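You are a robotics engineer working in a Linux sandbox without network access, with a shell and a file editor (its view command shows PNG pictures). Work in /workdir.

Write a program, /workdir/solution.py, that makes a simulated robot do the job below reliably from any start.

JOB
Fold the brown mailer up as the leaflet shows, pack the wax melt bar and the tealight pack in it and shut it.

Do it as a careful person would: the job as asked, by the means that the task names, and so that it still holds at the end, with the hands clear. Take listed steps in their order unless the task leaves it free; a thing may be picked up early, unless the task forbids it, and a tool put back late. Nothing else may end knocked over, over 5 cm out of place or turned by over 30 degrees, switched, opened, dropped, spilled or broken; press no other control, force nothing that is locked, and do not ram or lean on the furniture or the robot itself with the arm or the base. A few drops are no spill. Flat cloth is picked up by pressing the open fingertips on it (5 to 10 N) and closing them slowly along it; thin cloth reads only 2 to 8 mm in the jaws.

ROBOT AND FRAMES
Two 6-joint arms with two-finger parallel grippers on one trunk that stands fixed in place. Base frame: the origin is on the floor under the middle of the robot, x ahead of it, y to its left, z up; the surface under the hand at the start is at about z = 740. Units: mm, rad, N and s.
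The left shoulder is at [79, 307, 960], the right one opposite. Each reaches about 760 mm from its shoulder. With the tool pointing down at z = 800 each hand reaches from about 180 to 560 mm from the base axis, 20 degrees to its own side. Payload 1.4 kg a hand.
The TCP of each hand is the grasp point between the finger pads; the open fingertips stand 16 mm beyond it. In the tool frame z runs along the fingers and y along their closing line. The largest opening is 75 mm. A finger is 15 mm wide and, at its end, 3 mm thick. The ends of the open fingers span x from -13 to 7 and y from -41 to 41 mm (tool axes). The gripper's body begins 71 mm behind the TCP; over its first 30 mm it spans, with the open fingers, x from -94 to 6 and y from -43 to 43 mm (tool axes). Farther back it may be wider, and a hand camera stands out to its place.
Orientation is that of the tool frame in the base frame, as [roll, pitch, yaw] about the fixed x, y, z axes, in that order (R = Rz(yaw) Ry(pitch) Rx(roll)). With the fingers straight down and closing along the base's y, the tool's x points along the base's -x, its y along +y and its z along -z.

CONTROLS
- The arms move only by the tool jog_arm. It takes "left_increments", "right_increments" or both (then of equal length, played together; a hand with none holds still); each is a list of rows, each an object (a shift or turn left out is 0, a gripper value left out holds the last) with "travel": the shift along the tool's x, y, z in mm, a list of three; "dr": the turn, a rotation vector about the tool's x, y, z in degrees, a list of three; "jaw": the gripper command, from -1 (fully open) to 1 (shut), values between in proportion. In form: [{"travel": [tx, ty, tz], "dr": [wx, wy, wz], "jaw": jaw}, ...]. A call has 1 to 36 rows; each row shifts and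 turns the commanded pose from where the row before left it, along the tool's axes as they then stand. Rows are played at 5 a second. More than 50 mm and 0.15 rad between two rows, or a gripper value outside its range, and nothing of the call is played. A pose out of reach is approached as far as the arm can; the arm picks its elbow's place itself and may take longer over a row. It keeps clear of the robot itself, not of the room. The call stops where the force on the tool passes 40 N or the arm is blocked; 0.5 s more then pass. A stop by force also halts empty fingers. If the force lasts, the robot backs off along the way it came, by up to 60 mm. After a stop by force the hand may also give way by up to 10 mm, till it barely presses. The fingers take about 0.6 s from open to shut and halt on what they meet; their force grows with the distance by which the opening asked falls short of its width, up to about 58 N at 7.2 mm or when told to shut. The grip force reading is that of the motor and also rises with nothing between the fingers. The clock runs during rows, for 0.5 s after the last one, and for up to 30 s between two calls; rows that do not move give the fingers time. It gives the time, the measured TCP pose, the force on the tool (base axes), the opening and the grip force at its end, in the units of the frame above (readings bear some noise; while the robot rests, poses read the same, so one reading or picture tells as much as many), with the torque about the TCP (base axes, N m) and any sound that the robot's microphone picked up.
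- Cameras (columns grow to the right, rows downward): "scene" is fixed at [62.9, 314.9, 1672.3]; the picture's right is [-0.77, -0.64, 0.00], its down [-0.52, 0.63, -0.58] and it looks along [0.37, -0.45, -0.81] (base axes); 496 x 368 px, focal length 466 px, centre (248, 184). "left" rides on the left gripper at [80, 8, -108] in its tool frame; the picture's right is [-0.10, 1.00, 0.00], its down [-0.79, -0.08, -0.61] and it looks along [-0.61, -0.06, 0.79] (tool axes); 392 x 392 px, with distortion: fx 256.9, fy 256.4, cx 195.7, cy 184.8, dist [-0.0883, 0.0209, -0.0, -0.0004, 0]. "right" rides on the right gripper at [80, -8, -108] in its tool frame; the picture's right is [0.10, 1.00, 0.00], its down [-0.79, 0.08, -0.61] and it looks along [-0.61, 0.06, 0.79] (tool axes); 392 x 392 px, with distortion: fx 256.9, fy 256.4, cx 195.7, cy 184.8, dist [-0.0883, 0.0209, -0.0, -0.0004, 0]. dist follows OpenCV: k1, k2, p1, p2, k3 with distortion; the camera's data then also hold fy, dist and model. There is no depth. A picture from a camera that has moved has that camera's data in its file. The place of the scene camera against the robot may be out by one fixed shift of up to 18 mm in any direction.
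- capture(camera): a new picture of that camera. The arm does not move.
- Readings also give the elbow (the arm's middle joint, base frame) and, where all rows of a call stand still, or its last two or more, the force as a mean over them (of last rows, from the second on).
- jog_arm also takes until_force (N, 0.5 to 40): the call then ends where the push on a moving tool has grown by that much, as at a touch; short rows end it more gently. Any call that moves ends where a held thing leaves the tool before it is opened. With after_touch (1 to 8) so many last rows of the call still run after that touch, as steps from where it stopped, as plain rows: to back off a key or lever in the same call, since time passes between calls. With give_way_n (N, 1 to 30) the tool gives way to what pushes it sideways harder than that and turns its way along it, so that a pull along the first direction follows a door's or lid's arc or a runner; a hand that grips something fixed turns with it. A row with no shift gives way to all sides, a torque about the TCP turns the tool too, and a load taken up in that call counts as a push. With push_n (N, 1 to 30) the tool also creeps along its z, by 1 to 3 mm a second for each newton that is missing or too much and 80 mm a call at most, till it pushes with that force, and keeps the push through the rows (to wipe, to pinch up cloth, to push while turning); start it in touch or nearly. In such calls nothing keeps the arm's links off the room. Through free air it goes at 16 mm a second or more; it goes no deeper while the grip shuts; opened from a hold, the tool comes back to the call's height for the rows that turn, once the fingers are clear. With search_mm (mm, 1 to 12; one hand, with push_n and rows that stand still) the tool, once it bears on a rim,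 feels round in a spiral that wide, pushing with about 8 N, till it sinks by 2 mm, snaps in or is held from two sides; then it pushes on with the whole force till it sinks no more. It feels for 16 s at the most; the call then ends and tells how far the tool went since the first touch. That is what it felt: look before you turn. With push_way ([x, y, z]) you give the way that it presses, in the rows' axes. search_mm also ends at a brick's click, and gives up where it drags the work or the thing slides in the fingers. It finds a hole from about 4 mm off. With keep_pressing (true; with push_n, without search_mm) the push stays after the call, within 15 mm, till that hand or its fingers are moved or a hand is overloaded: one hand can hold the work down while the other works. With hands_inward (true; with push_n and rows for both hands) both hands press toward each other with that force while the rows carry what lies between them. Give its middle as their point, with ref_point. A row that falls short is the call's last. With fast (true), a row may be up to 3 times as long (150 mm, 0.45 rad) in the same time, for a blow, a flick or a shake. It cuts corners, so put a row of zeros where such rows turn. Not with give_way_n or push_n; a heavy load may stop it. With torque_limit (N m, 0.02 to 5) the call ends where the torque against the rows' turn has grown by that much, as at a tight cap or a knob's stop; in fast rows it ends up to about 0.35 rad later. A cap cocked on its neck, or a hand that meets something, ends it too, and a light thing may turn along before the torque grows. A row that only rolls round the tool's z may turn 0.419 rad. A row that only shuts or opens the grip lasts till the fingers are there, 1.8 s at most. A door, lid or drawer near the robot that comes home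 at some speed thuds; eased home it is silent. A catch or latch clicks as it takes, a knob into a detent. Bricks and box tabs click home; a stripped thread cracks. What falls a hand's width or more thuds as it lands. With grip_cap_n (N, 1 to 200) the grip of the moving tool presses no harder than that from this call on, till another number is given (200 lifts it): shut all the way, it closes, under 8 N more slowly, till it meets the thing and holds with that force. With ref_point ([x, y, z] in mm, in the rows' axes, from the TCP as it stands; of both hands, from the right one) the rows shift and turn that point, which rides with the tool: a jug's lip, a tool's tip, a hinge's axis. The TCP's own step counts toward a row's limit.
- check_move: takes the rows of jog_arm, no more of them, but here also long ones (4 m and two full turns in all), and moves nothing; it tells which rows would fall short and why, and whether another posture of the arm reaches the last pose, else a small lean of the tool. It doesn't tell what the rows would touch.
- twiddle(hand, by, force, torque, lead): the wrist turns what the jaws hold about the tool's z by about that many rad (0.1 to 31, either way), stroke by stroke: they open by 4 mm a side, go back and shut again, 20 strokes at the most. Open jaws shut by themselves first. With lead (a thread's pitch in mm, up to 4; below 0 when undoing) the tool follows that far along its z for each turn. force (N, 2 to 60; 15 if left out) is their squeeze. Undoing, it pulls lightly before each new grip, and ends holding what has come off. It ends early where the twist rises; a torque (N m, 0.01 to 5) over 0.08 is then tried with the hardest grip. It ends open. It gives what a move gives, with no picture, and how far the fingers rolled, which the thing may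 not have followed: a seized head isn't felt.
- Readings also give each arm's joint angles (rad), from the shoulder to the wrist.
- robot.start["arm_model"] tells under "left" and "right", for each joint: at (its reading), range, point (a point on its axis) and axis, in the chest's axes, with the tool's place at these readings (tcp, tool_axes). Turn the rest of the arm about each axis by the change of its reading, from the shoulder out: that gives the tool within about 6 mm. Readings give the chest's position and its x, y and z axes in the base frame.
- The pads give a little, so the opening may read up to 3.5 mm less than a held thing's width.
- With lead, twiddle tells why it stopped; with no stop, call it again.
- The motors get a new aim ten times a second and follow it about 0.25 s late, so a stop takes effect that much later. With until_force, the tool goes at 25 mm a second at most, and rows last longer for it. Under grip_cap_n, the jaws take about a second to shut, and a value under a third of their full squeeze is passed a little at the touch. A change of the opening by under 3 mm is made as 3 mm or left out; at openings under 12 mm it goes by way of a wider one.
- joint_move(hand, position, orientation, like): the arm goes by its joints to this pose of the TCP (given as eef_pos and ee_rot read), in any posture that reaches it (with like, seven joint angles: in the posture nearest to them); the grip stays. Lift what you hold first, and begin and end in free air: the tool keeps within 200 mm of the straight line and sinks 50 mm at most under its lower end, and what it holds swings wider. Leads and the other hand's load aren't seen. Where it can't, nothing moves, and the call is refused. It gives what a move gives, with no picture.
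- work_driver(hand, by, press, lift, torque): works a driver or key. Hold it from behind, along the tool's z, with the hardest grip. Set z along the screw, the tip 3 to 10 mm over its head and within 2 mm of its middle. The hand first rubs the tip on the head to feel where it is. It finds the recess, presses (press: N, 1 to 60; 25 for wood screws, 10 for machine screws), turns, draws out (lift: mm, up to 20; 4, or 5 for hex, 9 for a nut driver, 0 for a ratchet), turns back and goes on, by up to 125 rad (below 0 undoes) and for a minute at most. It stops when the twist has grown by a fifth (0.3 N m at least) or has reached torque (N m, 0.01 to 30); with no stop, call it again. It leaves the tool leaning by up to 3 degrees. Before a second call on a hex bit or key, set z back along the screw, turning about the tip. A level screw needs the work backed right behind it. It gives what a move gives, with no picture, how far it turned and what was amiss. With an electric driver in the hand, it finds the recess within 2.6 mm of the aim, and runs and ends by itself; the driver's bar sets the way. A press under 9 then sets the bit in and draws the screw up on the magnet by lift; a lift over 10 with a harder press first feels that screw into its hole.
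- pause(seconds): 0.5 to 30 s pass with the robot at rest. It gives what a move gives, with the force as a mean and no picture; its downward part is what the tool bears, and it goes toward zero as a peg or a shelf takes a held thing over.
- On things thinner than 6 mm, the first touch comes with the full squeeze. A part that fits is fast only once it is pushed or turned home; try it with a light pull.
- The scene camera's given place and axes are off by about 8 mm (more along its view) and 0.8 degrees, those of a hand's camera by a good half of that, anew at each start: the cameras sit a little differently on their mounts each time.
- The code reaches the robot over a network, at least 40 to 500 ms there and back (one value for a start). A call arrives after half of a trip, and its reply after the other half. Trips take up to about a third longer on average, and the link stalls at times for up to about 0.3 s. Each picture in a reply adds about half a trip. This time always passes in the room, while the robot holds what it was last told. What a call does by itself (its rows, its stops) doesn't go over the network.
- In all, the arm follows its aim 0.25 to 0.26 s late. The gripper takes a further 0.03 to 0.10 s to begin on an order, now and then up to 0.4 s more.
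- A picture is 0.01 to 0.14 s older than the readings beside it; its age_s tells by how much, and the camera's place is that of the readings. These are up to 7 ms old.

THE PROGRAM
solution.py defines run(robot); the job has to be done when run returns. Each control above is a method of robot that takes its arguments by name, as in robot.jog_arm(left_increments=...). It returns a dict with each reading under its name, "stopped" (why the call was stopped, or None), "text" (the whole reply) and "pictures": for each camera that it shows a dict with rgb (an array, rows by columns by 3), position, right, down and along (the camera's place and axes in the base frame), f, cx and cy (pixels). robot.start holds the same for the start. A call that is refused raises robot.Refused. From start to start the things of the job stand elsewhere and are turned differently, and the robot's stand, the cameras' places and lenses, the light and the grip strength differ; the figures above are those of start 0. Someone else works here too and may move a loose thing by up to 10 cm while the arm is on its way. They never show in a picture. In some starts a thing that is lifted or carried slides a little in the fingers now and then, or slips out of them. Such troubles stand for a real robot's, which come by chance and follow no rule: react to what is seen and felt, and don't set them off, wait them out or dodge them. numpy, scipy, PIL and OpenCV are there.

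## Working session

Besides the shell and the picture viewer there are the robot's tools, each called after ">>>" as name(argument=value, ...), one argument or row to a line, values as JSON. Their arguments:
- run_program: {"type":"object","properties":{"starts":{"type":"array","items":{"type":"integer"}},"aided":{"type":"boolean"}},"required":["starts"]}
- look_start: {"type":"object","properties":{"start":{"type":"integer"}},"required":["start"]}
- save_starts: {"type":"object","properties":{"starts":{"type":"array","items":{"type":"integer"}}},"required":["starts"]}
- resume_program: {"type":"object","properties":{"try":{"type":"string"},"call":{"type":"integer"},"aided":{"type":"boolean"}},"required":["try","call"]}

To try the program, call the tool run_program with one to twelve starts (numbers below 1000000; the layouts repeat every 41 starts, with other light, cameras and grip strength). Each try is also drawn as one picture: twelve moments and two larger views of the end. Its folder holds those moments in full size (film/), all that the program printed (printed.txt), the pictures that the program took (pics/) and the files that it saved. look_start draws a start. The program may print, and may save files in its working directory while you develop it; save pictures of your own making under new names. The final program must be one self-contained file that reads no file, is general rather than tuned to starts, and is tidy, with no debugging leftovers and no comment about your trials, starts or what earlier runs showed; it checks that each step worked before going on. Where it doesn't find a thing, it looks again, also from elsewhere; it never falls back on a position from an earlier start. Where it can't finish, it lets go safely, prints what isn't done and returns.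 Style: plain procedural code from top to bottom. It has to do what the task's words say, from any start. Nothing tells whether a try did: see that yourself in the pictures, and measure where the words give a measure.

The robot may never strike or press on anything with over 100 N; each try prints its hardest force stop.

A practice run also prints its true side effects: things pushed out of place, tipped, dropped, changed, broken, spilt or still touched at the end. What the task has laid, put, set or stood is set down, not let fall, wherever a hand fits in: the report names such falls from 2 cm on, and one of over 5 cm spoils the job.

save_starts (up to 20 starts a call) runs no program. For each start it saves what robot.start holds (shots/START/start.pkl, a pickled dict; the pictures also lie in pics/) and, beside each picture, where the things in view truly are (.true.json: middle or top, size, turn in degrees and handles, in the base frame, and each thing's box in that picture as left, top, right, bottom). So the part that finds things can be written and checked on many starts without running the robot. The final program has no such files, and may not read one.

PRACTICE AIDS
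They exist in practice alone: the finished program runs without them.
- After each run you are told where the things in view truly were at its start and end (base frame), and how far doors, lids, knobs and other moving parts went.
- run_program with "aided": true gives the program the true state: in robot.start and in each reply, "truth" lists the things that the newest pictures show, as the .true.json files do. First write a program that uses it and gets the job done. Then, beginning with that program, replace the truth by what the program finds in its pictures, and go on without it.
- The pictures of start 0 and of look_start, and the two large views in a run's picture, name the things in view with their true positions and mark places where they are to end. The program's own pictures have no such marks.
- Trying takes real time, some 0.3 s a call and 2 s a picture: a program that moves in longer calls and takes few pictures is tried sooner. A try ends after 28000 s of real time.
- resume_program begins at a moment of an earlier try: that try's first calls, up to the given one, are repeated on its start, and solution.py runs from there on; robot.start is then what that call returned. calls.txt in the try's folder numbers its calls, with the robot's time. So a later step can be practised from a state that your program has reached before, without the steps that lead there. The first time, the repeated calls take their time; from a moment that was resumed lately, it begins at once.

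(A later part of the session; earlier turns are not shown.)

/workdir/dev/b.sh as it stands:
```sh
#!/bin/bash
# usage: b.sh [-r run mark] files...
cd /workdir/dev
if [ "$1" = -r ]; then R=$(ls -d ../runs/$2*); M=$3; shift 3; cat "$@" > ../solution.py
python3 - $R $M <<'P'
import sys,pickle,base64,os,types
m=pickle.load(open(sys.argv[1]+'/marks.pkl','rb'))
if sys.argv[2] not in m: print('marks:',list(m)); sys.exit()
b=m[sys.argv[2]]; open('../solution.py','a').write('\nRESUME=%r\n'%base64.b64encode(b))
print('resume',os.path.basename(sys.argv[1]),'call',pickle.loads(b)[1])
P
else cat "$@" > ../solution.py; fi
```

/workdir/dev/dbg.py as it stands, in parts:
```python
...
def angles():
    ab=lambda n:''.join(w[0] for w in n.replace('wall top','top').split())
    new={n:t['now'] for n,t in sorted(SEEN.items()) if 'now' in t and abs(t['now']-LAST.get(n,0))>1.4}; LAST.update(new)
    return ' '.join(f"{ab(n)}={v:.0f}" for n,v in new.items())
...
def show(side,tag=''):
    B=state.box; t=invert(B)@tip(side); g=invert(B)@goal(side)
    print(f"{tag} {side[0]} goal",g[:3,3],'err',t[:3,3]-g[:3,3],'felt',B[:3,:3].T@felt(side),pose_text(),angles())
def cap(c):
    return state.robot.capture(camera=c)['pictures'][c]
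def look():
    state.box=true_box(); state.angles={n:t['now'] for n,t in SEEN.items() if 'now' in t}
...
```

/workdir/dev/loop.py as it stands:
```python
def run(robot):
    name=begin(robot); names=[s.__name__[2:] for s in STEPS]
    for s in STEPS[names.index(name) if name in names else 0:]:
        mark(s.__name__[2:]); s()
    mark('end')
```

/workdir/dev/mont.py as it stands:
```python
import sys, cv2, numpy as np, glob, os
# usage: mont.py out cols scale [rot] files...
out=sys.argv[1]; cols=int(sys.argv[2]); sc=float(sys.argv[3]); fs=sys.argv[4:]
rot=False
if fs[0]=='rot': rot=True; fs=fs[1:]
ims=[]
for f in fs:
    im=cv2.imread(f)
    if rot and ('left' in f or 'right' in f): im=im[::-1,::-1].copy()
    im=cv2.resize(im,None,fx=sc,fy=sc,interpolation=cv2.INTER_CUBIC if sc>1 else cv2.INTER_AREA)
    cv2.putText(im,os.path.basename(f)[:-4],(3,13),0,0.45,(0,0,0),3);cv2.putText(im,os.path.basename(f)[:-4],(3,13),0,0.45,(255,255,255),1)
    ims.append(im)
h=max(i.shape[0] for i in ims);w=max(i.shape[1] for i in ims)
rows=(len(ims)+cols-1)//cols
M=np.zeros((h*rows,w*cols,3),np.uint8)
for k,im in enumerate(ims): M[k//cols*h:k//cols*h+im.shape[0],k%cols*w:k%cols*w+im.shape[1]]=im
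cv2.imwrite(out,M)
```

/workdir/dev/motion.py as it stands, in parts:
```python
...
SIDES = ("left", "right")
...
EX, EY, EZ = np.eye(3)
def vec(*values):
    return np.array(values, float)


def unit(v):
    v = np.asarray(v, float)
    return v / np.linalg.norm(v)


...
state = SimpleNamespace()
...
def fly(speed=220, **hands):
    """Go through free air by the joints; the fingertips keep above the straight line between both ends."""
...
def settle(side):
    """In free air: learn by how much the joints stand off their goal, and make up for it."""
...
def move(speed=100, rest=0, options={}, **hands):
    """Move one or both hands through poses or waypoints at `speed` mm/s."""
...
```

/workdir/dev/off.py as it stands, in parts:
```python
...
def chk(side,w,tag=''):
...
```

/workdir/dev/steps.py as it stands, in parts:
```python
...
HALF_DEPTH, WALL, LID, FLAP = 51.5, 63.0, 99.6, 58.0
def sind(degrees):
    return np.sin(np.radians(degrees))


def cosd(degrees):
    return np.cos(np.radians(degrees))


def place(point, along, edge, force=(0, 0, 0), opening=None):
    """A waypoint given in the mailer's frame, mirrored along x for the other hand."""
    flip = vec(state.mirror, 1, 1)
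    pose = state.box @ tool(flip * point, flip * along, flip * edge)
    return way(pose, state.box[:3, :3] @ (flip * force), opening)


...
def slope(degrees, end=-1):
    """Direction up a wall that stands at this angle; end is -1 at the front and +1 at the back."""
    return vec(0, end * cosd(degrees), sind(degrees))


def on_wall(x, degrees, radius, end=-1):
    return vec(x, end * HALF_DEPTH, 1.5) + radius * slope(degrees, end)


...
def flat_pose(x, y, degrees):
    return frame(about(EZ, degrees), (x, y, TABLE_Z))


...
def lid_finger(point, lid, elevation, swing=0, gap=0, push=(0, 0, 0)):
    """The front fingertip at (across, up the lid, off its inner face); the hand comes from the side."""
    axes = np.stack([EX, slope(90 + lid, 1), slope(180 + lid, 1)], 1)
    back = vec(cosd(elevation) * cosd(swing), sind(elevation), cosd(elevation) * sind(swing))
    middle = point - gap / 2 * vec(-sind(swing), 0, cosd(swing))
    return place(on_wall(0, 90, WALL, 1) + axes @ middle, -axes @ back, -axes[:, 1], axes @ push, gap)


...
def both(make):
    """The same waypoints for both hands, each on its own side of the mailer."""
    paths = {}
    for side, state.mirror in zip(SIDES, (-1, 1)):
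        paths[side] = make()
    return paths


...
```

View /workdir/v/m.png

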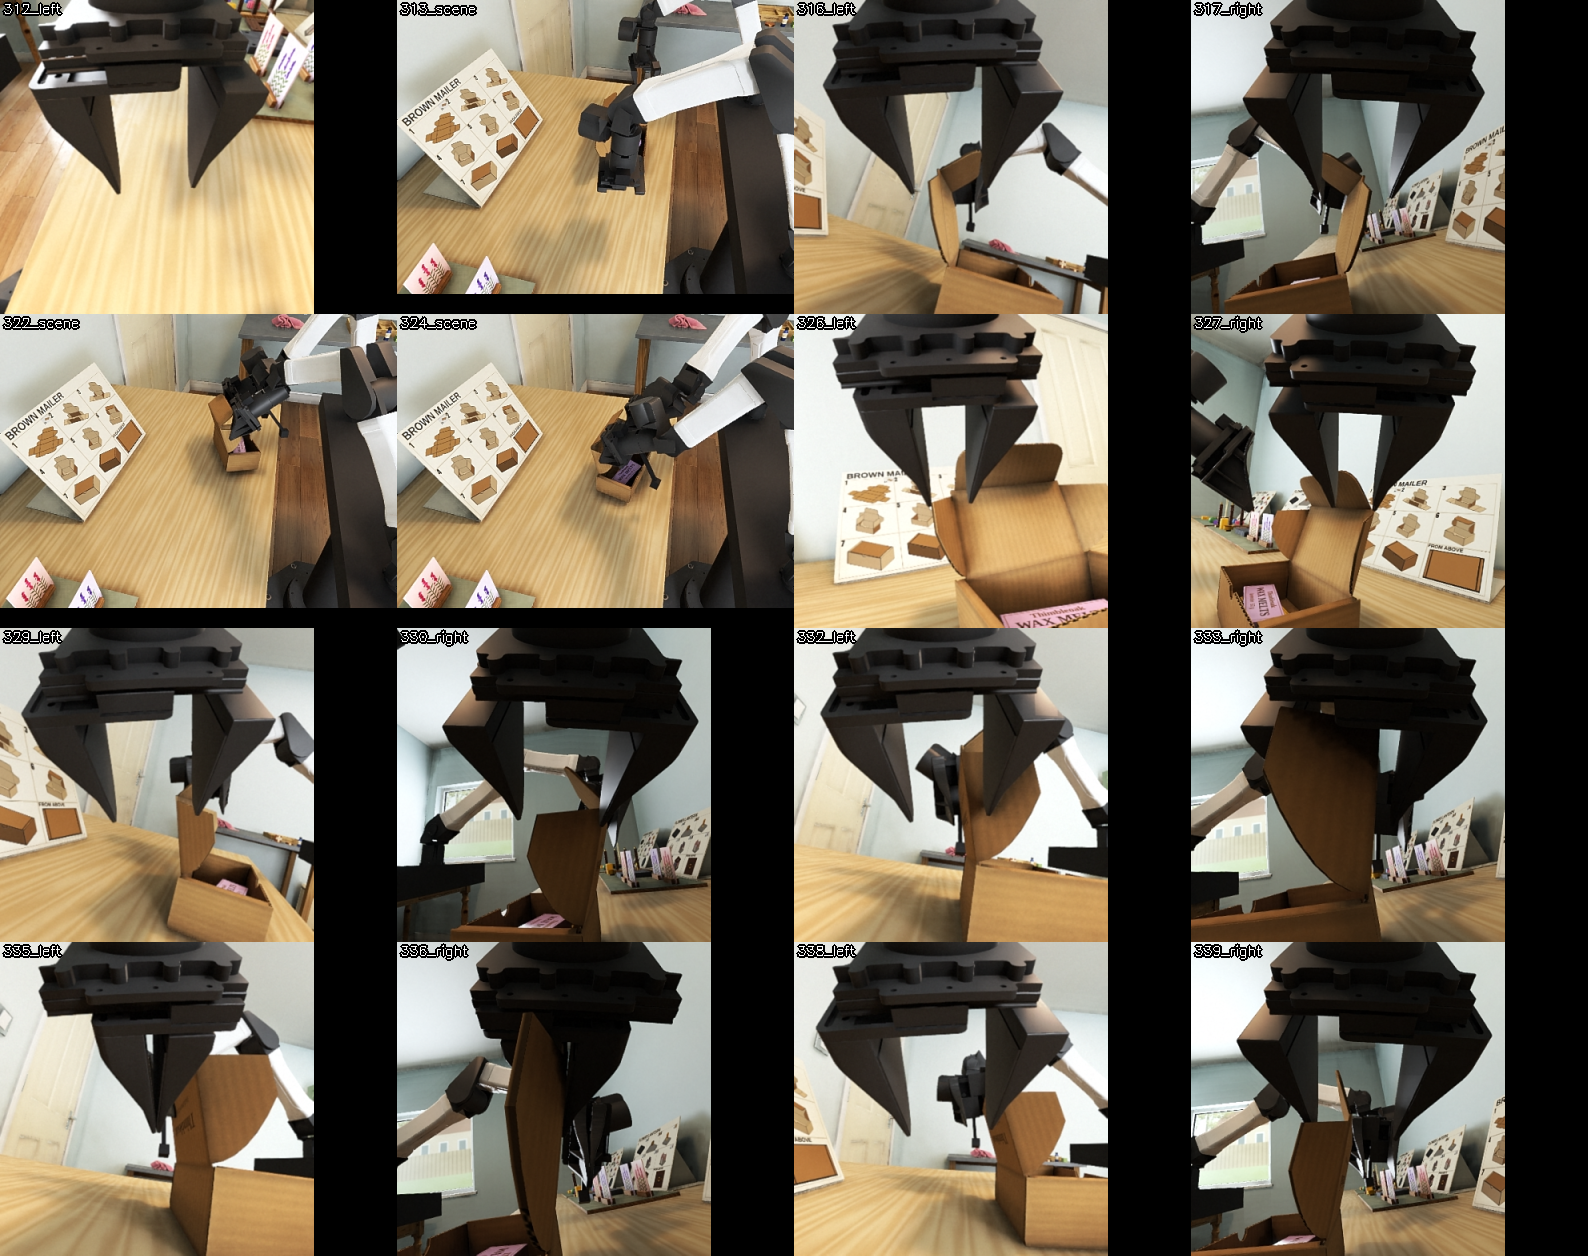

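```bash
cd /workdir/dev; cat off.py; cat > e29.py <<'E'
STRICT=False
def wing_pinch(lid, degrees, depth=24, gap=0, elevation=22):
    point = vec(77 + depth * cosd(degrees), 48, depth * sind(degrees)) + gap / 2 * vec(-sind(degrees), 0, cosd(degrees))
    point[1] += (depth - 24) * np.tan(np.radians(elevation))
    return lid_finger(point, lid, elevation, degrees, gap)
def wing_corner(lid, x, off, gap=42, u=58):
    """front fingertip on the wing's outer face, back finger behind the lid"""
    axes = np.stack([EX, slope(90 + lid, 1), slope(180 + lid, 1)], 1)
    back = vec(cosd(28), 0, sind(28))
    back = unit(back - axes[:, 2] * (back @ axes[:, 2]) * 0.6 + 0.12 * axes[:, 2])
    across = unit(axes[:, 2] - back * (back @ axes[:, 2]))
    point = on_wall(0, 90, WALL, 1) + axes @ vec(x, u, off) - gap / 2 * across
    edge = np.cross(back, across); edge *= -np.sign(edge @ axes[:, 1])
    return place(point, -back, edge, opening=gap)
def s_end():
    cap('scene'); look(); lid=state.lid=state.angles['lid']
    fly(**both(lambda: wing_pinch(lid,8,110,50)))
    move(speed=100,options=dict(grip_cap_n=200),**both(lambda: wing_pinch(lid,8,75,50)))
    for s in SIDES: settle(s)
    move(speed=70,**both(lambda: wing_pinch(lid,8,24,50)))
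    move(rest=6,options=dict(grip_cap_n=12),**both(lambda: wing_pinch(lid,8))); show('left','pinched'); show('right')
    move(speed=80,rest=6,**both(lambda: [wing_pinch(lid,a) for a in (20,35,50,65,75,84)])); show('left','turned'); show('right')
    move(speed=90,options=dict(grip_cap_n=200),**both(lambda: [wing_pinch(lid,65),wing_pinch(lid,52),wing_pinch(lid,50,gap=30),wing_pinch(lid,50,gap=30),wing_pinch(lid,50,gap=30),wing_pinch(lid,48,85,gap=30)])); cap('left');cap('right'); show('left','off'); show('right')
def s_clamp():
    look(); lid=state.angles['lid']
    move(speed=120,**both(lambda: [wing_pinch(lid,20,95,gap=40),wing_corner(lid,140,26)]))
    for s in SIDES: settle(s); cap(s)
    look()
    move(speed=50,**both(lambda: [wing_corner(lid,104,26),wing_corner(lid,85,34),wing_corner(lid,64,34)])); cap('left');cap('right'); show('left','in'); show('right')
    move(speed=50,**both(lambda: [wing_corner(a,64,34) for a in np.linspace(lid,20,4)[1:]])); cap('left'); show('left','20'); show('right')
    move(speed=50,rest=4,**both(lambda: [wing_corner(a,64,34) for a in (30,40,52)])); cap('left');cap('right'); show('left','52'); show('right')
    move(speed=70,**both(lambda: [wing_corner(52,90,34),wing_corner(48,140,30)])); cap('left');cap('right'); show('left','out'); show('right')
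STEPS=[s_end,s_clamp]
E
cat motion.py dbg.py steps.py main.py e29.py off.py > /tmp/o.py; cat >> /tmp/o.py <<'E'
E
sed -n 1,30p t7.py
```

```text
import pickle,sys,types
exec(open('motion.py').read()); exec(open('dbg.py').read()); exec(open('steps.py').read())
st=pickle.load(open('../shots/35/start.pkl','rb'))
set_up(types.SimpleNamespace(start=st)); state.mirror=1
NEUTRAL=vec(0,0.4,1.6,0.8,1.57,0)
def chk(side,w,tag=''):
    pose=w.pose if hasattr(w,'pose') else w
    best=None
    for j6 in (0,-1.4,1.4):
        s=NEUTRAL.copy(); s[5]=j6; s[0]=np.arctan2(pose[1,3]-(300 if side=='left' else -300),pose[0,3]-60)
        r=inverse(side,pose,s)
        if best is None or r[1]+r[2]<best[1]+best[2]-0.1: best=r
    print(tag,side[0],np.round(best[0],2).tolist(),'miss %.1f mm %.1f deg'%best[1:])
    return best
exec(open('off.py').read())
np.set_printoptions(precision=2)
for r in ('055_start35','055_start3','055_start12'):
    log,arms=pickle.load(open(f'../runs/{r}/cal.pkl','rb')); state.arms=arms
    for side in SIDES:
        L=[l for l in log if l[0]==side]
        D=np.degrees(np.array([l[4]-l[3] for l in L])); lean=np.array([l[5] for l in L])
        miss=np.array([forward(side,l[4])[0][:3,3]-forward(side,l[2])[0][:3,3] for l in L])
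        G=[]
        for l in L:
            pose,J,pts=forward(side,l[2]); c=apply(pose,vec(-30,0,-130))
            G.append([np.cross(J[3:,j],c-pts[j])@-EZ/1000 for j in range(6)])
        G=np.array(G)
        out=[]
        for j in range(6):
            A=np.c_[-lean[:,j],G[:,j] if j else 0*G[:,j],np.ones(len(L))]; x=np.linalg.lstsq(A,D[:,j],rcond=None)[0]
            out.append('%.2f/%.1f/%.2f(%.2f)'%(*x,np.std(D[:,j]-A@x)))
        print(r,side[0],all(l[1] for l in L),'miss rms',np.sqrt((miss**2).mean(0)),'mean',miss.mean(0),'max %.0f'%np.linalg.norm(miss,axis=1).max(),' '.join(out))
```

```bash
cd /workdir/dev; cat > /tmp/t.py <<'E'
exec(open('off.py').read()); exec(open('e29.py').read())
for bx in ((410,-30),(447,-60),(400,30)):
    state.box=flat_pose(*bx,-88); print(bx)
    for lid in (-22,10,52):
        w=both(lambda: wing_corner(lid,64,34))
        for s in SIDES: chk(s,w[s],'corner %d'%lid)
    for a in (8,84):
        w=both(lambda: wing_pinch(-22,a))
        for s in SIDES: chk(s,w[s],'pinch %d'%a)
E
python3 /tmp/t.py
```

```text
(410, -30)
corner -22 l [0.28, 0.63, 1.69, 0.28, 0.59, -0.61] miss 0.0 mm 0.0 deg
corner -22 r [0.15, 0.69, 1.54, 0.68, 0.51, -0.97] miss 0.0 mm 0.0 deg
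corner 10 l [0.36, 0.39, 2.19, -0.28, 0.72, -0.83] miss 0.0 mm 0.0 deg
corner 10 r [0.18, 0.39, 2.12, 0.04, 0.56, -1.15] miss 0.0 mm 0.0 deg
corner 52 l [0.39, 0.65, 2.58, -1.32, 0.69, -1.2] miss 0.0 mm 0.0 deg
corner 52 r [0.16, 0.58, 2.57, -1.02, 0.41, -1.45] miss 0.0 mm 0.0 deg
pinch 8 l [0.17, 0.71, 1.66, 0.37, 0.45, -0.71] miss 0.0 mm 0.0 deg
pinch 8 r [0.05, 0.85, 1.38, 0.94, 0.41, -1.18] miss 0.0 mm 0.0 deg
pinch 84 l [0.68, 0.37, 2.0, 0.05, 1.98, 0.48] miss 0.0 mm 0.0 deg
pinch 84 r [0.52, 0.27, 2.16, -0.06, 1.82, 0.3] miss 0.0 mm 0.0 deg
(447, -60)
corner -22 l [0.32, 0.77, 1.44, 0.34, 0.61, -0.55] miss 0.0 mm 0.0 deg
corner -22 r [0.07, 0.86, 1.24, 0.95, 0.5, -1.12] miss 0.0 mm 0.0 deg
corner 10 l [0.39, 0.52, 1.98, -0.23, 0.75, -0.8] miss 0.0 mm 0.0 deg
corner 10 r [0.09, 0.51, 1.92, 0.27, 0.51, -1.31] miss 0.0 mm 0.0 deg
corner 52 l [0.43, 0.71, 2.38, -1.19, 0.73, -1.18] miss 0.0 mm 0.0 deg
corner 52 r [0.05, 0.6, 2.4, -0.68, 0.33, -1.64] miss 0.0 mm 0.0 deg
pinch 8 l [0.22, 0.84, 1.43, 0.38, 0.47, -0.61] miss 0.0 mm 0.0 deg
pinch 8 r [-0.02, 1.06, 0.98, 1.28, 0.41, -1.34] miss 0.0 mm 0.0 deg
pinch 84 l [0.68, 0.53, 1.76, 0.13, 1.98, 0.48] miss 0.0 mm 0.0 deg
pinch 84 r [0.4, 0.33, 2.08, -0.06, 1.74, 0.22] miss 0.0 mm 0.0 deg
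(400, 30)
corner -22 l [0.14, 0.58, 1.74, 0.48, 0.53, -0.84] miss 0.0 mm 0.0 deg
corner -22 r [0.29, 0.66, 1.62, 0.4, 0.56, -0.71] miss 0.0 mm 0.0 deg
corner 10 l [0.2, 0.32, 2.26, -0.13, 0.61, -1.02] miss 0.0 mm 0.0 deg
corner 10 r [0.35, 0.4, 2.15, -0.19, 0.66, -0.92] miss 0.0 mm 0.0 deg
corner 52 l [0.19, 0.6, 2.68, -1.25, 0.51, -1.34] miss 0.0 mm 0.0 deg
corner 52 r [0.37, 0.64, 2.56, -1.25, 0.6, -1.25] miss 0.0 mm 0.0 deg
pinch 8 l [0.04, 0.71, 1.62, 0.69, 0.41, -1.03] miss 0.0 mm 0.0 deg
pinch 8 r [0.18, 0.76, 1.55, 0.55, 0.42, -0.84] miss 0.0 mm 0.0 deg
pinch 84 l [0.56, 0.23, 2.21, -0.04, 1.89, 0.38] miss 0.0 mm 0.0 deg
pinch 84 r [0.67, 0.35, 2.03, 0.02, 1.93, 0.42] miss 0.0 mm 0.0 deg
```

```bash
cd /workdir/dev; sed -i 's/back = vec(cosd(28), 0, sind(28))/back = vec(cosd(38), 0, sind(38))/' e29.py; python3 /tmp/t.py | grep corner | head -6; ./b.sh -r 068 end motion.py dbg.py steps.py main.py e29.py loop.py
```

```text
corner -22 l [0.32, 0.65, 1.53, 0.56, 0.73, -0.73] miss 0.0 mm 0.0 deg
corner -22 r [0.2, 0.7, 1.43, 0.83, 0.67, -1.02] miss 0.0 mm 0.0 deg
corner 10 l [0.42, 0.36, 2.09, -0.02, 0.89, -0.9] miss 0.0 mm 0.0 deg
corner 10 r [0.25, 0.35, 2.06, 0.2, 0.75, -1.17] miss 0.0 mm 0.0 deg
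corner 52 l [0.46, 0.52, 2.58, -1.07, 0.86, -1.25] miss 0.0 mm 0.0 deg
corner 52 r [0.22, 0.46, 2.59, -0.84, 0.59, -1.5] miss 0.0 mm 0.0 deg
resume 068_start35 call 263
```

>>> resume_program(
  try="068_start35",
  call=263,
  aided=true,
)

```text
start 35: the program ran to its end; ended at 554 s after 23 calls; force stops 0; side effects: none; picture: runs/070_start35/film.png
truly, at the start (base frame, mm): brown mailer middle [486.0, 11.0, 741.0], turned -92.0 degrees; wax melt bar middle [470.0, 294.0, 749.0], turned -107.0 degrees; brown mailer inside top [490.0, 10.0, 743.0], turned -92.0 degrees; tealight pack middle [482.0, -339.0, 749.0], turned -95.0 degrees; brown mailer left front ear middle [407.0, 120.0, 741.0], turned to -0.0 degrees (shut 90.0, open 0.0); brown mailer front wall middle [403.0, 13.0, 741.0], turned to 0.0 degrees (shut 90.0, open 0.0); brown mailer left outer wall middle [489.0, 130.0, 741.0], turned to -0.0 degrees (shut 90.0, open 0.0); brown mailer left wall top middle [490.0, 165.0, 741.0], turned to -0.0 degrees (shut 90.0, open 0.0); brown mailer left inner wall middle [491.0, 199.0, 741.0], turned to -0.0 degrees (shut 90.0, open 0.0); brown mailer right front ear middle [401.0, -95.0, 741.0], turned to -0.0 degrees (shut 90.0, open 0.0); brown mailer left back ear middle [570.0, 116.0, 741.0], turned to 0.0 degrees (shut 90.0, open 0.0); brown mailer back wall middle [569.0, 8.0, 741.0], turned to -0.0 degrees (shut 90.0, open 0.0); brown mailer right outer wall middle [482.0, -109.0, 741.0], turned to -0.0 degrees (shut 90.0, open 0.0); brown mailer right wall top middle [481.0, -144.0, 741.0], turned to -0.0 degrees (shut 90.0, open 0.0); brown mailer right back ear middle [564.0, -99.0, 741.0], turned to 0.0 degrees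 (shut 90.0, open 0.0); brown mailer right inner wall middle [480.0, -178.0, 741.0], turned to -0.0 degrees (shut 90.0, open 0.0)
truly, at the end (base frame, mm): wax melt bar middle [393.0, -60.0, 771.0], turned -100.0 degrees; brown mailer right lid wing middle [430.0, -156.0, 852.0], turned to 42.5 degrees (shut 90.0, open 0.0); brown mailer left lid wing middle [424.0, 31.0, 852.0], turned to 43.5 degrees (shut 90.0, open 0.0); brown mailer left wall top middle [395.0, 22.0, 804.0], turned to 94.8 degrees (shut 90.0, open 0.0); brown mailer right wall top middle [401.0, -148.0, 805.0], turned to 88.6 degrees (shut 90.0, open 0.0); brown mailer left outer wall middle [395.0, 25.0, 773.0], turned to 89.6 degrees (shut 90.0, open 0.0); brown mailer left inner wall middle [396.0, 18.0, 773.0], turned to 84.5 degrees (shut 90.0, open 0.0); brown mailer right outer wall middle [401.0, -152.0, 773.0], turned to 89.6 degrees (shut 90.0, open 0.0); brown mailer right inner wall middle [400.0, -144.0, 774.0], turned to 90.8 degrees (shut 90.0, open 0.0); brown mailer lid middle [443.0, -62.0, 854.0], turned to 5.5 degrees (shut 90.0, open 0.0); brown mailer tuck flap middle [410.0, -63.0, 911.0], turned to 67.4 degrees (shut 90.0, open 0.0); brown mailer back wall middle [449.0, -62.0, 773.0], turned to 91.0 degrees (shut 90.0, open 0.0); brown mailer front wall middle [346.0, -65.0, 773.0], turned to 89.5 degrees (shut 90.0, open 0.0); lavender pane middle [653.0, 470.0, 807.0], turned -90.0 degrees
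truly, parts that move: brown mailer left front ear turns from 90 (shut) to 0 (open) degrees: -0 at the start, -0 to 89.5 on the way, 89.5 at the end; brown mailer front wall turns from 90 (shut) to 0 (open) degrees: 0 at the start, 0 to 89.5 on the way, 89.5 at the end; brown mailer left outer wall turns from 90 (shut) to 0 (open) degrees: -0 at the start, -0 to 89.6 on the way, 89.6 at the end; brown mailer left wall top turns from 90 (shut) to 0 (open) degrees: -0 at the start, -0 to 95.6 on the way, 94.8 at the end; brown mailer left inner wall turns from 90 (shut) to 0 (open) degrees: -0 at the start, -0 to 99 on the way, 84.5 at the end; brown mailer right front ear turns from 90 (shut) to 0 (open) degrees: -0 at the start, -0 to 89.5 on the way, 89.5 at the end; brown mailer left back ear turns from 90 (shut) to 0 (open) degrees: 0 at the start, 0 to 89.5 on the way, 89.5 at the end; brown mailer back wall turns from 90 (shut) to 0 (open) degrees: -0 at the start, -0 to 91.2 on the way, 91 at the end
pinched l goal [-100.8   66.1  110.3] err [4.5 3.7 4.9] felt [-0.2 -0.6 -2.1] [444 -59 743 y-87 t1] bw=89 fw=89 lbe=90 lfe=89 liw=99 llw=8 low=90 lt=80 l=-17 rbe=89 rfe=90 riw=99 rlw=7 row=90 rt=80 tf=68
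 r goal [100.8  66.1 110.3] err [-1.7 -3.3  0.8] felt [-1.3  0.5 -1.2] [444 -59 743 y-87 t1] 
turned l goal [-79.5  47.1 117.9] err [-0.9  4.4  5.6] felt [-0.4 -1.9  0.1] [447 -62 746 y-86 t3] llw=84 l=-22 rlw=82
 r goal [ 79.5  47.1 117.9] err [-0.9  3.   2.3] felt [ 0.4 -1.9  0.5] [447 -62 746 y-86 t3] 
off l goal [-133.9   19.7  155.4] err [-0.4  5.5  7.6] felt [-1.7 -2.7  0.9] [445 -61 741 y-87 t0] llw=43 l=-20 rlw=42
 r goal [133.9  19.7 155.4] err [3.3 7.1 0.3] felt [ 1.3 -4.3  2.2] [445 -61 741 y-87 t0] 
in l goal [-67.5  59.7 126. ] err [-13.2   2.2  -2.8] felt [ 4.9  1.2 -2.8] [420 -63 742 y-88 t0] bw=91 l=-12
 r goal [ 67.5  59.7 126. ] err [ 12.8   2.4 -13. ] felt [-3.5 -0.4 -1.3] [420 -63 742 y-88 t0] 
20 l goal [-64.6  19.3 115. ] err [-6.3  7.5  3.2] felt [ 4.5  2.1 -3.1] [399 -63 741 y-88 t0] liw=90 lt=89 l=18
 r goal [ 64.6  19.3 115. ] err [6.4 7.  0.9] felt [-2.4 -0.6 -0.7] [399 -63 741 y-88 t0] 
52 l goal [-62.4  -1.6  89.4] err [ 5.3 28.  56.4] felt [ 1.1 -1.5 -5.3] [398 -63 742 y-88 t0] llw=33 lt=96 l=27 riw=91 rlw=37 rt=88
 r goal [62.4 -1.6 89.4] err [ 5.1 25.1 45.9] felt [-3.3 -0.7 -7.9] [398 -63 742 y-88 t0] 
out l goal [-138.7    2.9   96.1] err [-3.3  3.5 -2.3] felt [-2.1 -3.2  1.9] [398 -63 742 y-88 t0] liw=84 llw=44 l=6 rlw=42
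 r goal [138.6   2.9  96.1] err [ 4.2  1.9 -0.3] felt [ 0.4 -1.7  0.7] [398 -63 742 y-88 t0]
```

```bash
cd /workdir/dev; python3 mont.py ../v/m.png 4 0.8 rot $(ls ../runs/070*/pics/*.png | tail -11)
```

```text
(no output)
```

View /workdir/v/m.png

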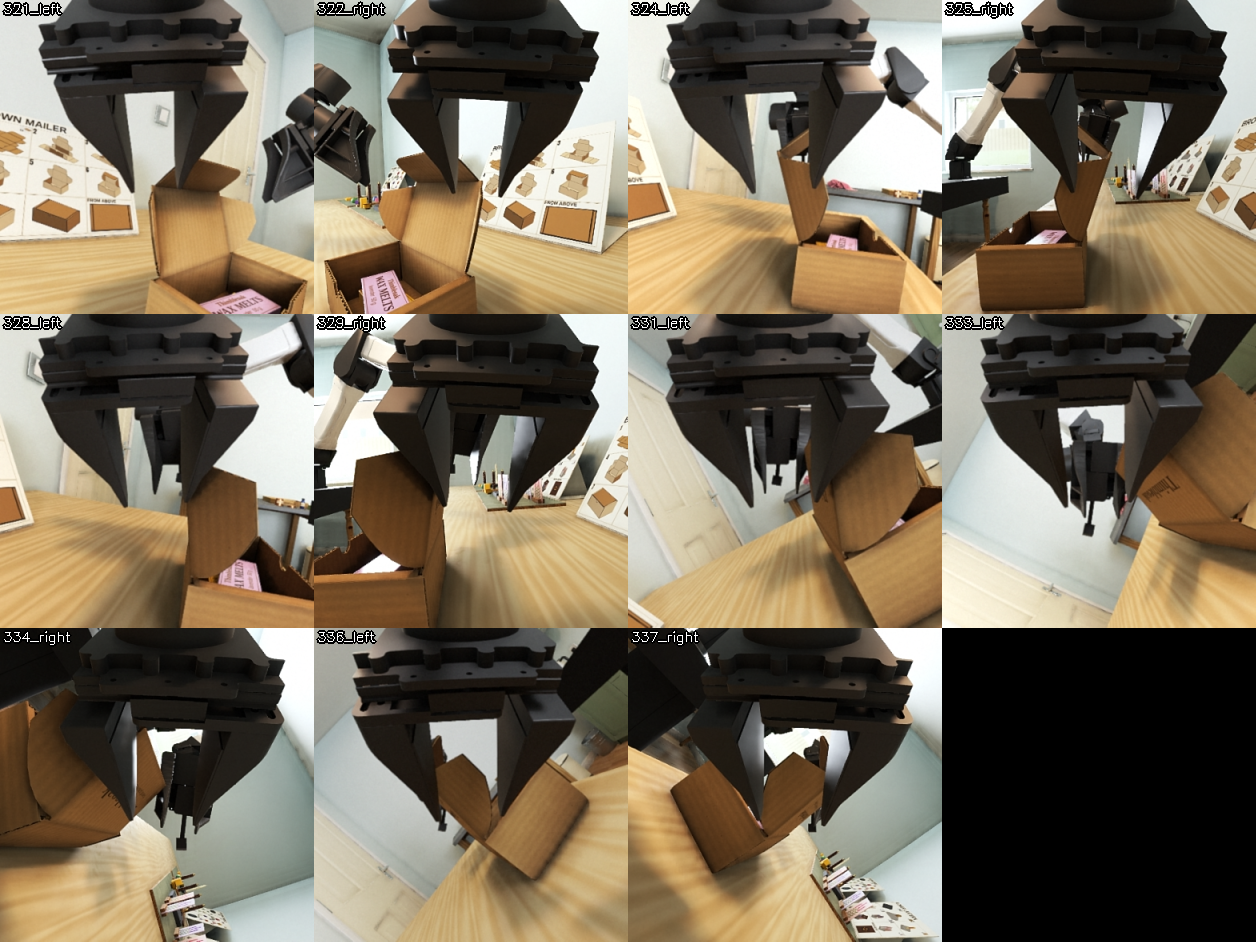

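```bash
cd /workdir/dev; cat > e30.py <<'E'
STRICT=False
def wing_finger(lid, wing, swing, gap=0, radius=32, elevation=18, force=0, up=58):
    """The fingertip that lies on the wing's outer face."""
    out, inward = vec(cosd(wing), 0, sind(wing)), vec(-sind(wing), 0, cosd(wing))
    point = vec(77, up, 0) + radius * out + gap * vec(-sind(swing), 0, cosd(swing))
    return lid_finger(point, lid, elevation, swing, gap, force * inward)
def wing_pinch(lid, wing, radius=32, gap=0, force=0):
    point = vec(77 + radius * cosd(wing), 58 + 0.3 * (radius - 32), radius * sind(wing)) + gap / 2 * vec(-sind(wing), 0, cosd(wing))
    return lid_finger(point, lid, 18, wing, gap)
def s_end():
    cap('scene'); look(); lid=state.lid=state.angles['lid']
    fly(**both(lambda: wing_pinch(lid,8,110,50)))
    move(speed=100,options=dict(grip_cap_n=200),**both(lambda: wing_pinch(lid,8,75,50)))
    for s in SIDES: settle(s)
    move(speed=70,**both(lambda: wing_pinch(lid,8,32,50)))
    move(rest=6,options=dict(grip_cap_n=12),**both(lambda: wing_pinch(lid,8))); show('left','pinched'); show('right')
    move(speed=80,rest=3,**both(lambda: [wing_pinch(lid,a) for a in (20,35,50,65,75,84)])); show('left','turned'); show('right')
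def s_swing():
    lid=state.lid
    move(speed=60,options=dict(grip_cap_n=200),**both(lambda: [wing_finger(lid,60,75,30,force=1),wing_finger(lid,80,70,30,force=2)])); show('left','open'); show('right')
    move(speed=100,**both(lambda: [wing_finger(lid,88,50,30,elevation=22,force=2.5),wing_finger(lid,98,25,30,elevation=28,force=3),wing_finger(lid,106,0,30,elevation=34,force=3.5)])); cap('left');cap('right'); show('left','side'); show('right')
    move(speed=30,rest=2,**both(lambda: [wing_finger(lid,110,0,0,elevation=34,force=3.5)])); cap('left');cap('right'); show('left','shut'); show('right')
def s_carry():
    lid=state.lid
    for part in ((-10,0,10),(20,30),(40,52)):
        move(speed=50,rest=1,**both(lambda: [wing_finger(a,110,0,0,elevation=34,force=3.5) for a in part])); cap('left'); show('left',str(part[-1])); show('right')
    move(speed=70,**both(lambda: [wing_finger(52,85,0,0,elevation=34),lid_finger(vec(140,85,20),50,34)])); cap('left');cap('right'); show('left','out'); show('right')
STEPS=[s_end,s_swing,s_carry]
E
./b.sh -r 068 end motion.py dbg.py steps.py main.py e30.py loop.py
```

```text
resume 068_start35 call 263
```

>>> resume_program(
  try="068_start35",
  call=263,
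  aided=true,
)

```text
start 35: the program ran to its end; ended at 553 s after 22 calls; force stops 0; side effects: none; picture: runs/071_start35/film.png
truly, at the start (base frame, mm): brown mailer middle [486.0, 11.0, 741.0], turned -92.0 degrees; wax melt bar middle [470.0, 294.0, 749.0], turned -107.0 degrees; brown mailer inside top [490.0, 10.0, 743.0], turned -92.0 degrees; tealight pack middle [482.0, -339.0, 749.0], turned -95.0 degrees; brown mailer left front ear middle [407.0, 120.0, 741.0], turned to -0.0 degrees (shut 90.0, open 0.0); brown mailer front wall middle [403.0, 13.0, 741.0], turned to 0.0 degrees (shut 90.0, open 0.0); brown mailer left outer wall middle [489.0, 130.0, 741.0], turned to -0.0 degrees (shut 90.0, open 0.0); brown mailer left wall top middle [490.0, 165.0, 741.0], turned to -0.0 degrees (shut 90.0, open 0.0); brown mailer left inner wall middle [491.0, 199.0, 741.0], turned to -0.0 degrees (shut 90.0, open 0.0); brown mailer right front ear middle [401.0, -95.0, 741.0], turned to -0.0 degrees (shut 90.0, open 0.0); brown mailer left back ear middle [570.0, 116.0, 741.0], turned to 0.0 degrees (shut 90.0, open 0.0); brown mailer back wall middle [569.0, 8.0, 741.0], turned to -0.0 degrees (shut 90.0, open 0.0); brown mailer right outer wall middle [482.0, -109.0, 741.0], turned to -0.0 degrees (shut 90.0, open 0.0); brown mailer right wall top middle [481.0, -144.0, 741.0], turned to -0.0 degrees (shut 90.0, open 0.0); brown mailer right back ear middle [564.0, -99.0, 741.0], turned to 0.0 degrees (shut 90.0, open 0.0); brown mailer right inner wall middle [480.0, -178.0, 741.0], turned to -0.0 degrees (shut 90.0, open 0.0)
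truly, at the end (base frame, mm): brown mailer middle [470.0, -66.0, 741.0], turned -82.0 degrees; wax melt bar middle [468.0, -64.0, 771.0], turned -93.0 degrees; tealight pack middle [476.0, -61.0, 752.0], turned -80.0 degrees; brown mailer right wall top middle [482.0, -150.0, 805.0], turned to 79.9 degrees (shut 90.0, open 0.0); brown mailer left wall top middle [459.0, 19.0, 805.0], turned to 80.3 degrees (shut 90.0, open 0.0); brown mailer right front ear middle [453.0, -154.0, 772.0], turned to 89.5 degrees (shut 90.0, open 0.0); brown mailer right outer wall middle [483.0, -153.0, 773.0], turned to 89.6 degrees (shut 90.0, open 0.0); brown mailer left lid wing middle [512.0, 36.0, 856.0], turned to 39.9 degrees (shut 90.0, open 0.0); brown mailer right inner wall middle [482.0, -146.0, 775.0], turned to 99.3 degrees (shut 90.0, open 0.0); brown mailer left outer wall middle [458.0, 22.0, 773.0], turned to 89.6 degrees (shut 90.0, open 0.0); brown mailer left inner wall middle [459.0, 15.0, 775.0], turned to 99.0 degrees (shut 90.0, open 0.0); brown mailer right lid wing middle [537.0, -151.0, 857.0], turned to 44.0 degrees (shut 90.0, open 0.0); brown mailer left back ear middle [487.0, 23.0, 772.0], turned to 89.5 degrees (shut 90.0, open 0.0); brown mailer right back ear middle [511.0, -146.0, 772.0], turned to 89.5 degrees (shut 90.0, open 0.0); brown mailer front wall middle [419.0, -73.0, 773.0], turned to 89.4 degrees (shut 90.0, open 0.0); brown mailer lid middle [539.0, -56.0, 851.0], turned to -19.5 degrees (shut 90.0, open 0.0)
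truly, parts that move: brown mailer left front ear turns from 90 (shut) to 0 (open) degrees: -0 at the start, -0 to 89.5 on the way, 89.5 at the end; brown mailer front wall turns from 90 (shut) to 0 (open) degrees: 0 at the start, 0 to 89.4 on the way, 89.4 at the end; brown mailer left outer wall turns from 90 (shut) to 0 (open) degrees: -0 at the start, -0 to 89.6 on the way, 89.6 at the end; brown mailer left wall top turns from 90 (shut) to 0 (open) degrees: -0 at the start, -0 to 80.3 on the way, 80.3 at the end; brown mailer left inner wall turns from 90 (shut) to 0 (open) degrees: -0 at the start, -0 to 99 on the way, 99 at the end; brown mailer right front ear turns from 90 (shut) to 0 (open) degrees: -0 at the start, -0 to 89.5 on the way, 89.5 at the end; brown mailer left back ear turns from 90 (shut) to 0 (open) degrees: 0 at the start, 0 to 89.5 on the way, 89.5 at the end; brown mailer back wall turns from 90 (shut) to 0 (open) degrees: -0 at the start, -0 to 89.6 on the way, 89.6 at the end
pinched l goal [-108.7   68.8  120. ] err [4.  3.7 5.2] felt [-0.2 -0.6 -2.1] [445 -60 742 y-86 t1] bw=89 fw=89 lbe=90 lfe=89 liw=99 llw=7 low=90 lt=80 l=-17 rbe=89 rfe=90 riw=99 rlw=8 row=90 rt=80 tf=68
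 r goal [108.7  68.8 120. ] err [-0.9 -1.4 -0.6] felt [-1.6 -0.1 -1.5] [445 -60 742 y-86 t1] 
turned l goal [-80.3  43.4 130.2] err [-0.9  5.8  6.1] felt [-0.3 -2.2  0.1] [450 -62 746 y-86 t3] llw=84 l=-22 rlw=82
 r goal [ 80.3  43.4 130.2] err [-0.6  3.7  1.9] felt [ 0.6 -3.   1.5] [450 -62 746 y-86 t3] 
open l goal [-68.5  38.9 131.9] err [-0.4  4.2  0.6] felt [ 1.7 -1.4  1.8] [449 -61 742 y-85 t0] llw=78 l=-19 rlw=78
 r goal [ 68.5  38.9 131.9] err [2.6 5.5 2.8] felt [-1.  -4.1  3.8] [449 -61 742 y-85 t0] 
side l goal [-68.2  30.4 135.3] err [ 8.7 13.8 11.3] felt [-0.5 -2.5 -0.1] [470 -66 741 y-82 t0] llw=47 l=-22 rlw=51
 r goal [ 68.2  30.4 135.3] err [-8.  10.6  4. ] felt [-1.2 -2.7 -1.4] [470 -66 741 y-82 t0] 
shut l goal [-66.1  45.  129.5] err [ 8.8  6.5 10.9] felt [-0.1 -0.9 -0.4] [470 -66 741 y-82 t0] 
 r goal [ 66.   45.  129.5] err [-9.7  3.5  8.3] felt [-1.9 -0.8 -1.8] [470 -66 741 y-82 t0] 
10 l goal [-66.1  11.8 116.4] err [13.2 10.7 15.6] felt [ 1.4  0.5 -1. ] [470 -66 741 y-82 t0] llw=40 l=-20 rlw=44
 r goal [ 66.1  11.8 116.4] err [-11.7   8.2   7.3] felt [-1.6  0.5 -2.6] [470 -66 741 y-82 t0] 
30 l goal [-66.1  -3.5  99.7] err [14.6 11.8 25. ] felt [ 3.1  1.8 -2.4] [470 -66 741 y-82 t0] 
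 r goal [66.1 -3.5 99.7] err [-10.6   5.7  13.3] felt [-2.3  1.4 -2.9] [470 -66 741 y-82 t0] 
52 l goal [-66.1 -12.7  76.5] err [13.4  5.1 24.5] felt [ 1.6  0.7 -0.9] [470 -66 741 y-82 t0] 
 r goal [ 66.1 -12.7  76.5] err [-10.6   1.2  16.1] felt [-3.3  3.3 -3.1] [470 -66 741 y-82 t0] 
out l goal [-140.   -26.5  103.8] err [-0.4  6.1  5.9] felt [-3.6 -5.   0.8] [470 -66 741 y-82 t0] 
 r goal [140.  -26.5 103.8] err [4.8 9.7 7.9] felt [ 0.7 -4.2  0.3] [470 -66 741 y-82 t0]
```

```bash
cd /workdir/dev; python3 mont.py ../v/m.png 4 0.8 rot $(ls ../runs/071*/pics/*.png | tail -9 | head -4)
```

```text
(no output)
```

View /workdir/v/m.png

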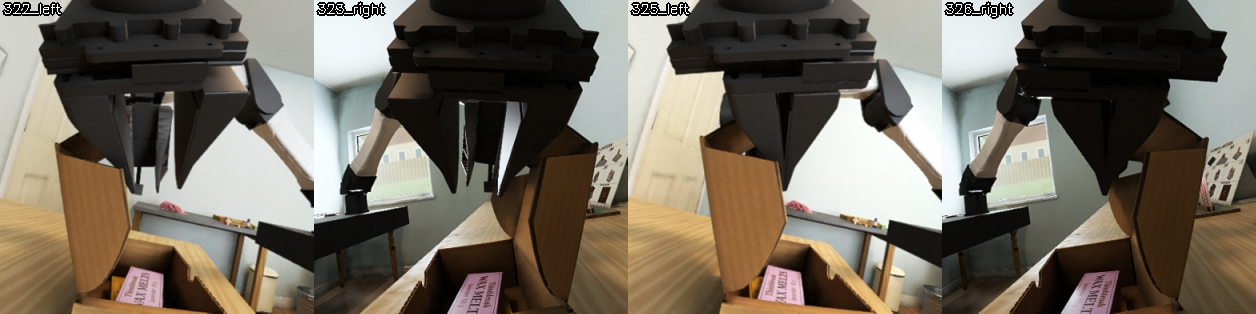

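```bash
cd /workdir/dev; cat > e31.py <<'E'
def s_swing():
    lid=state.lid
    move(speed=60,options=dict(grip_cap_n=200),**both(lambda: [wing_finger(lid,60,75,30,force=1),wing_finger(lid,80,70,30,force=2)])); cap('left'); show('left','open'); show('right')
    for w,s,e,f in ((84,60,20,2.2),(88,50,22,2.5),(93,38,25,2.8),(98,25,28,3),(102,12,31,3.2)):
        move(speed=100,**both(lambda: [wing_finger(lid,w,s,30,elevation=e,force=f)])); cap('left'); show('left',str(s)); show('right')
STEPS=[s_swing]
E
./b.sh -r 071 swing motion.py dbg.py steps.py main.py e30.py e31.py loop.py
```

```text
resume 071_start35 call 269
```

>>> resume_program(
  try="071_start35",
  call=269,
  aided=true,
)

```text
start 35: the program ran to its end; ended at 542 s after 12 calls; force stops 0; side effects: none; picture: runs/072_start35/film.png
truly, at the start (base frame, mm): brown mailer middle [486.0, 11.0, 741.0], turned -92.0 degrees; wax melt bar middle [470.0, 294.0, 749.0], turned -107.0 degrees; brown mailer inside top [490.0, 10.0, 743.0], turned -92.0 degrees; tealight pack middle [482.0, -339.0, 749.0], turned -95.0 degrees; brown mailer left front ear middle [407.0, 120.0, 741.0], turned to -0.0 degrees (shut 90.0, open 0.0); brown mailer front wall middle [403.0, 13.0, 741.0], turned to 0.0 degrees (shut 90.0, open 0.0); brown mailer left outer wall middle [489.0, 130.0, 741.0], turned to -0.0 degrees (shut 90.0, open 0.0); brown mailer left wall top middle [490.0, 165.0, 741.0], turned to -0.0 degrees (shut 90.0, open 0.0); brown mailer left inner wall middle [491.0, 199.0, 741.0], turned to -0.0 degrees (shut 90.0, open 0.0); brown mailer right front ear middle [401.0, -95.0, 741.0], turned to -0.0 degrees (shut 90.0, open 0.0); brown mailer left back ear middle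 [570.0, 116.0, 741.0], turned to 0.0 degrees (shut 90.0, open 0.0); brown mailer back wall middle [569.0, 8.0, 741.0], turned to -0.0 degrees (shut 90.0, open 0.0); brown mailer right outer wall middle [482.0, -109.0, 741.0], turned to -0.0 degrees (shut 90.0, open 0.0); brown mailer right wall top middle [481.0, -144.0, 741.0], turned to -0.0 degrees (shut 90.0, open 0.0); brown mailer right back ear middle [564.0, -99.0, 741.0], turned to 0.0 degrees (shut 90.0, open 0.0); brown mailer right inner wall middle [480.0, -178.0, 741.0], turned to -0.0 degrees (shut 90.0, open 0.0)
truly, at the end (base frame, mm): brown mailer middle [466.0, -63.0, 741.0], turned -81.0 degrees; wax melt bar middle [460.0, -62.0, 771.0], turned -93.0 degrees; tealight pack middle [468.0, -59.0, 752.0], turned -79.0 degrees; brown mailer left lid wing middle [504.0, 34.0, 858.0], turned to 55.7 degrees (shut 90.0, open 0.0); brown mailer right lid wing middle [531.0, -143.0, 858.0], turned to 58.4 degrees (shut 90.0, open 0.0); brown mailer right wall top middle [479.0, -147.0, 805.0], turned to 79.9 degrees (shut 90.0, open 0.0); brown mailer tuck flap middle [535.0, -52.0, 916.0], turned to 67.5 degrees (shut 90.0, open 0.0); brown mailer left wall top middle [453.0, 21.0, 805.0], turned to 80.3 degrees (shut 90.0, open 0.0); brown mailer lid middle [536.0, -52.0, 851.0], turned to -21.8 degrees (shut 90.0, open 0.0); brown mailer right inner wall middle [478.0, -143.0, 775.0], turned to 99.3 degrees (shut 90.0, open 0.0); brown mailer right outer wall middle [479.0, -150.0, 773.0], turned to 89.6 degrees (shut 90.0, open 0.0); brown mailer right back ear middle [507.0, -143.0, 772.0], turned to 89.5 degrees (shut 90.0, open 0.0); brown mailer left inner wall middle [453.0, 18.0, 775.0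], turned to 99.0 degrees (shut 90.0, open 0.0); brown mailer right front ear middle [450.0, -151.0, 772.0], turned to 89.5 degrees (shut 90.0, open 0.0); brown mailer left back ear middle [481.0, 26.0, 772.0], turned to 89.5 degrees (shut 90.0, open 0.0); brown mailer left outer wall middle [452.0, 25.0, 773.0], turned to 89.6 degrees (shut 90.0, open 0.0)
truly, parts that move: brown mailer left front ear turns from 90 (shut) to 0 (open) degrees: -0 at the start, -0 to -0 on the way, -0 at the end; brown mailer front wall turns from 90 (shut) to 0 (open) degrees: 0 at the start, 0 to 89.4 on the way, 89.4 at the end; brown mailer left outer wall turns from 90 (shut) to 0 (open) degrees: -0 at the start, -0 to 89.6 on the way, 89.6 at the end; brown mailer left wall top turns from 90 (shut) to 0 (open) degrees: -0 at the start, -0 to 80.3 on the way, 80.3 at the end; brown mailer left inner wall turns from 90 (shut) to 0 (open) degrees: -0 at the start, -0 to 99 on the way, 99 at the end; brown mailer right front ear turns from 90 (shut) to 0 (open) degrees: -0 at the start, -0 to 89.5 on the way, 89.5 at the end; brown mailer left back ear turns from 90 (shut) to 0 (open) degrees: 0 at the start, 0 to 89.5 on the way, 89.5 at the end; brown mailer back wall turns from 90 (shut) to 0 (open) degrees: -0 at the start, -0 to 89.9 on the way, 89.6 at the end
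open l goal [-68.5  38.9 131.9] err [-1.1  4.1  0.4] felt [ 1.5 -1.8  2.2] [449 -61 741 y-85 t0] bw=90 fw=89 lbe=90 lfe=89 liw=99 llw=78 low=90 lt=80 l=-19 rbe=90 rfe=90 riw=99 rlw=79 row=90 rt=80 tf=68
 r goal [ 68.5  38.9 131.9] err [2.9 5.2 2.6] felt [-0.7 -5.1  4.3] [449 -61 741 y-85 t0] 
60 l goal [-67.4  36.4 132.9] err [-1.8  6.2  0.9] felt [ 0.6 -3.3  3.9] [450 -62 742 y-85 t0] llw=81 rlw=84
 r goal [ 67.4  36.4 132.9] err [4.8 5.7 2.6] felt [-2.4 -2.2 -0. ] [450 -62 742 y-85 t0] 
50 l goal [-66.6  34.3 133.8] err [-1.9  4.8  1.5] felt [ 1.1 -2.4  1.1] [452 -62 742 y-84 t1] llw=86 rlw=92
 r goal [ 66.6  34.3 133.8] err [2.7 7.2 3.7] felt [-1.7 -2.9  0.7] [452 -62 742 y-84 t1] 
38 l goal [-66.1  32.3 134.6] err [2.5 5.3 7.9] felt [ 1.7 -1.  -0.7] [456 -63 741 y-84 t0] llw=97 l=-20 rlw=104
 r goal [ 66.1  32.3 134.6] err [-1.9  3.4  4.5] felt [-1.4 -1.9 -0.4] [456 -63 741 y-84 t0] 
25 l goal [-66.2  30.9 135.1] err [ 6.3  7.7 12.6] felt [-0.1 -1.9 -0.1] [456 -63 744 y-84 t3] llw=104 l=-23 rlw=108
 r goal [ 66.2  30.9 135.1] err [-3.5  8.8  5.8] felt [-0.8 -2.5  0.1] [456 -63 744 y-84 t3] 
12 l goal [-67.2  30.2 135.4] err [10.  10.5 14.2] felt [-1.  -1.9 -0.1] [466 -63 741 y-81 t0] llw=56 rlw=58
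 r goal [ 67.2  30.2 135.4] err [-9.3  8.6  6.9] felt [ 0.6 -2.6  0.9] [466 -63 741 y-81 t0]
```

```bash
cd /workdir/dev; python3 mont.py ../v/m.png 3 1 rot $(ls ../runs/072*/pics/*.png | tail -6)
```

```text
(no output)
```

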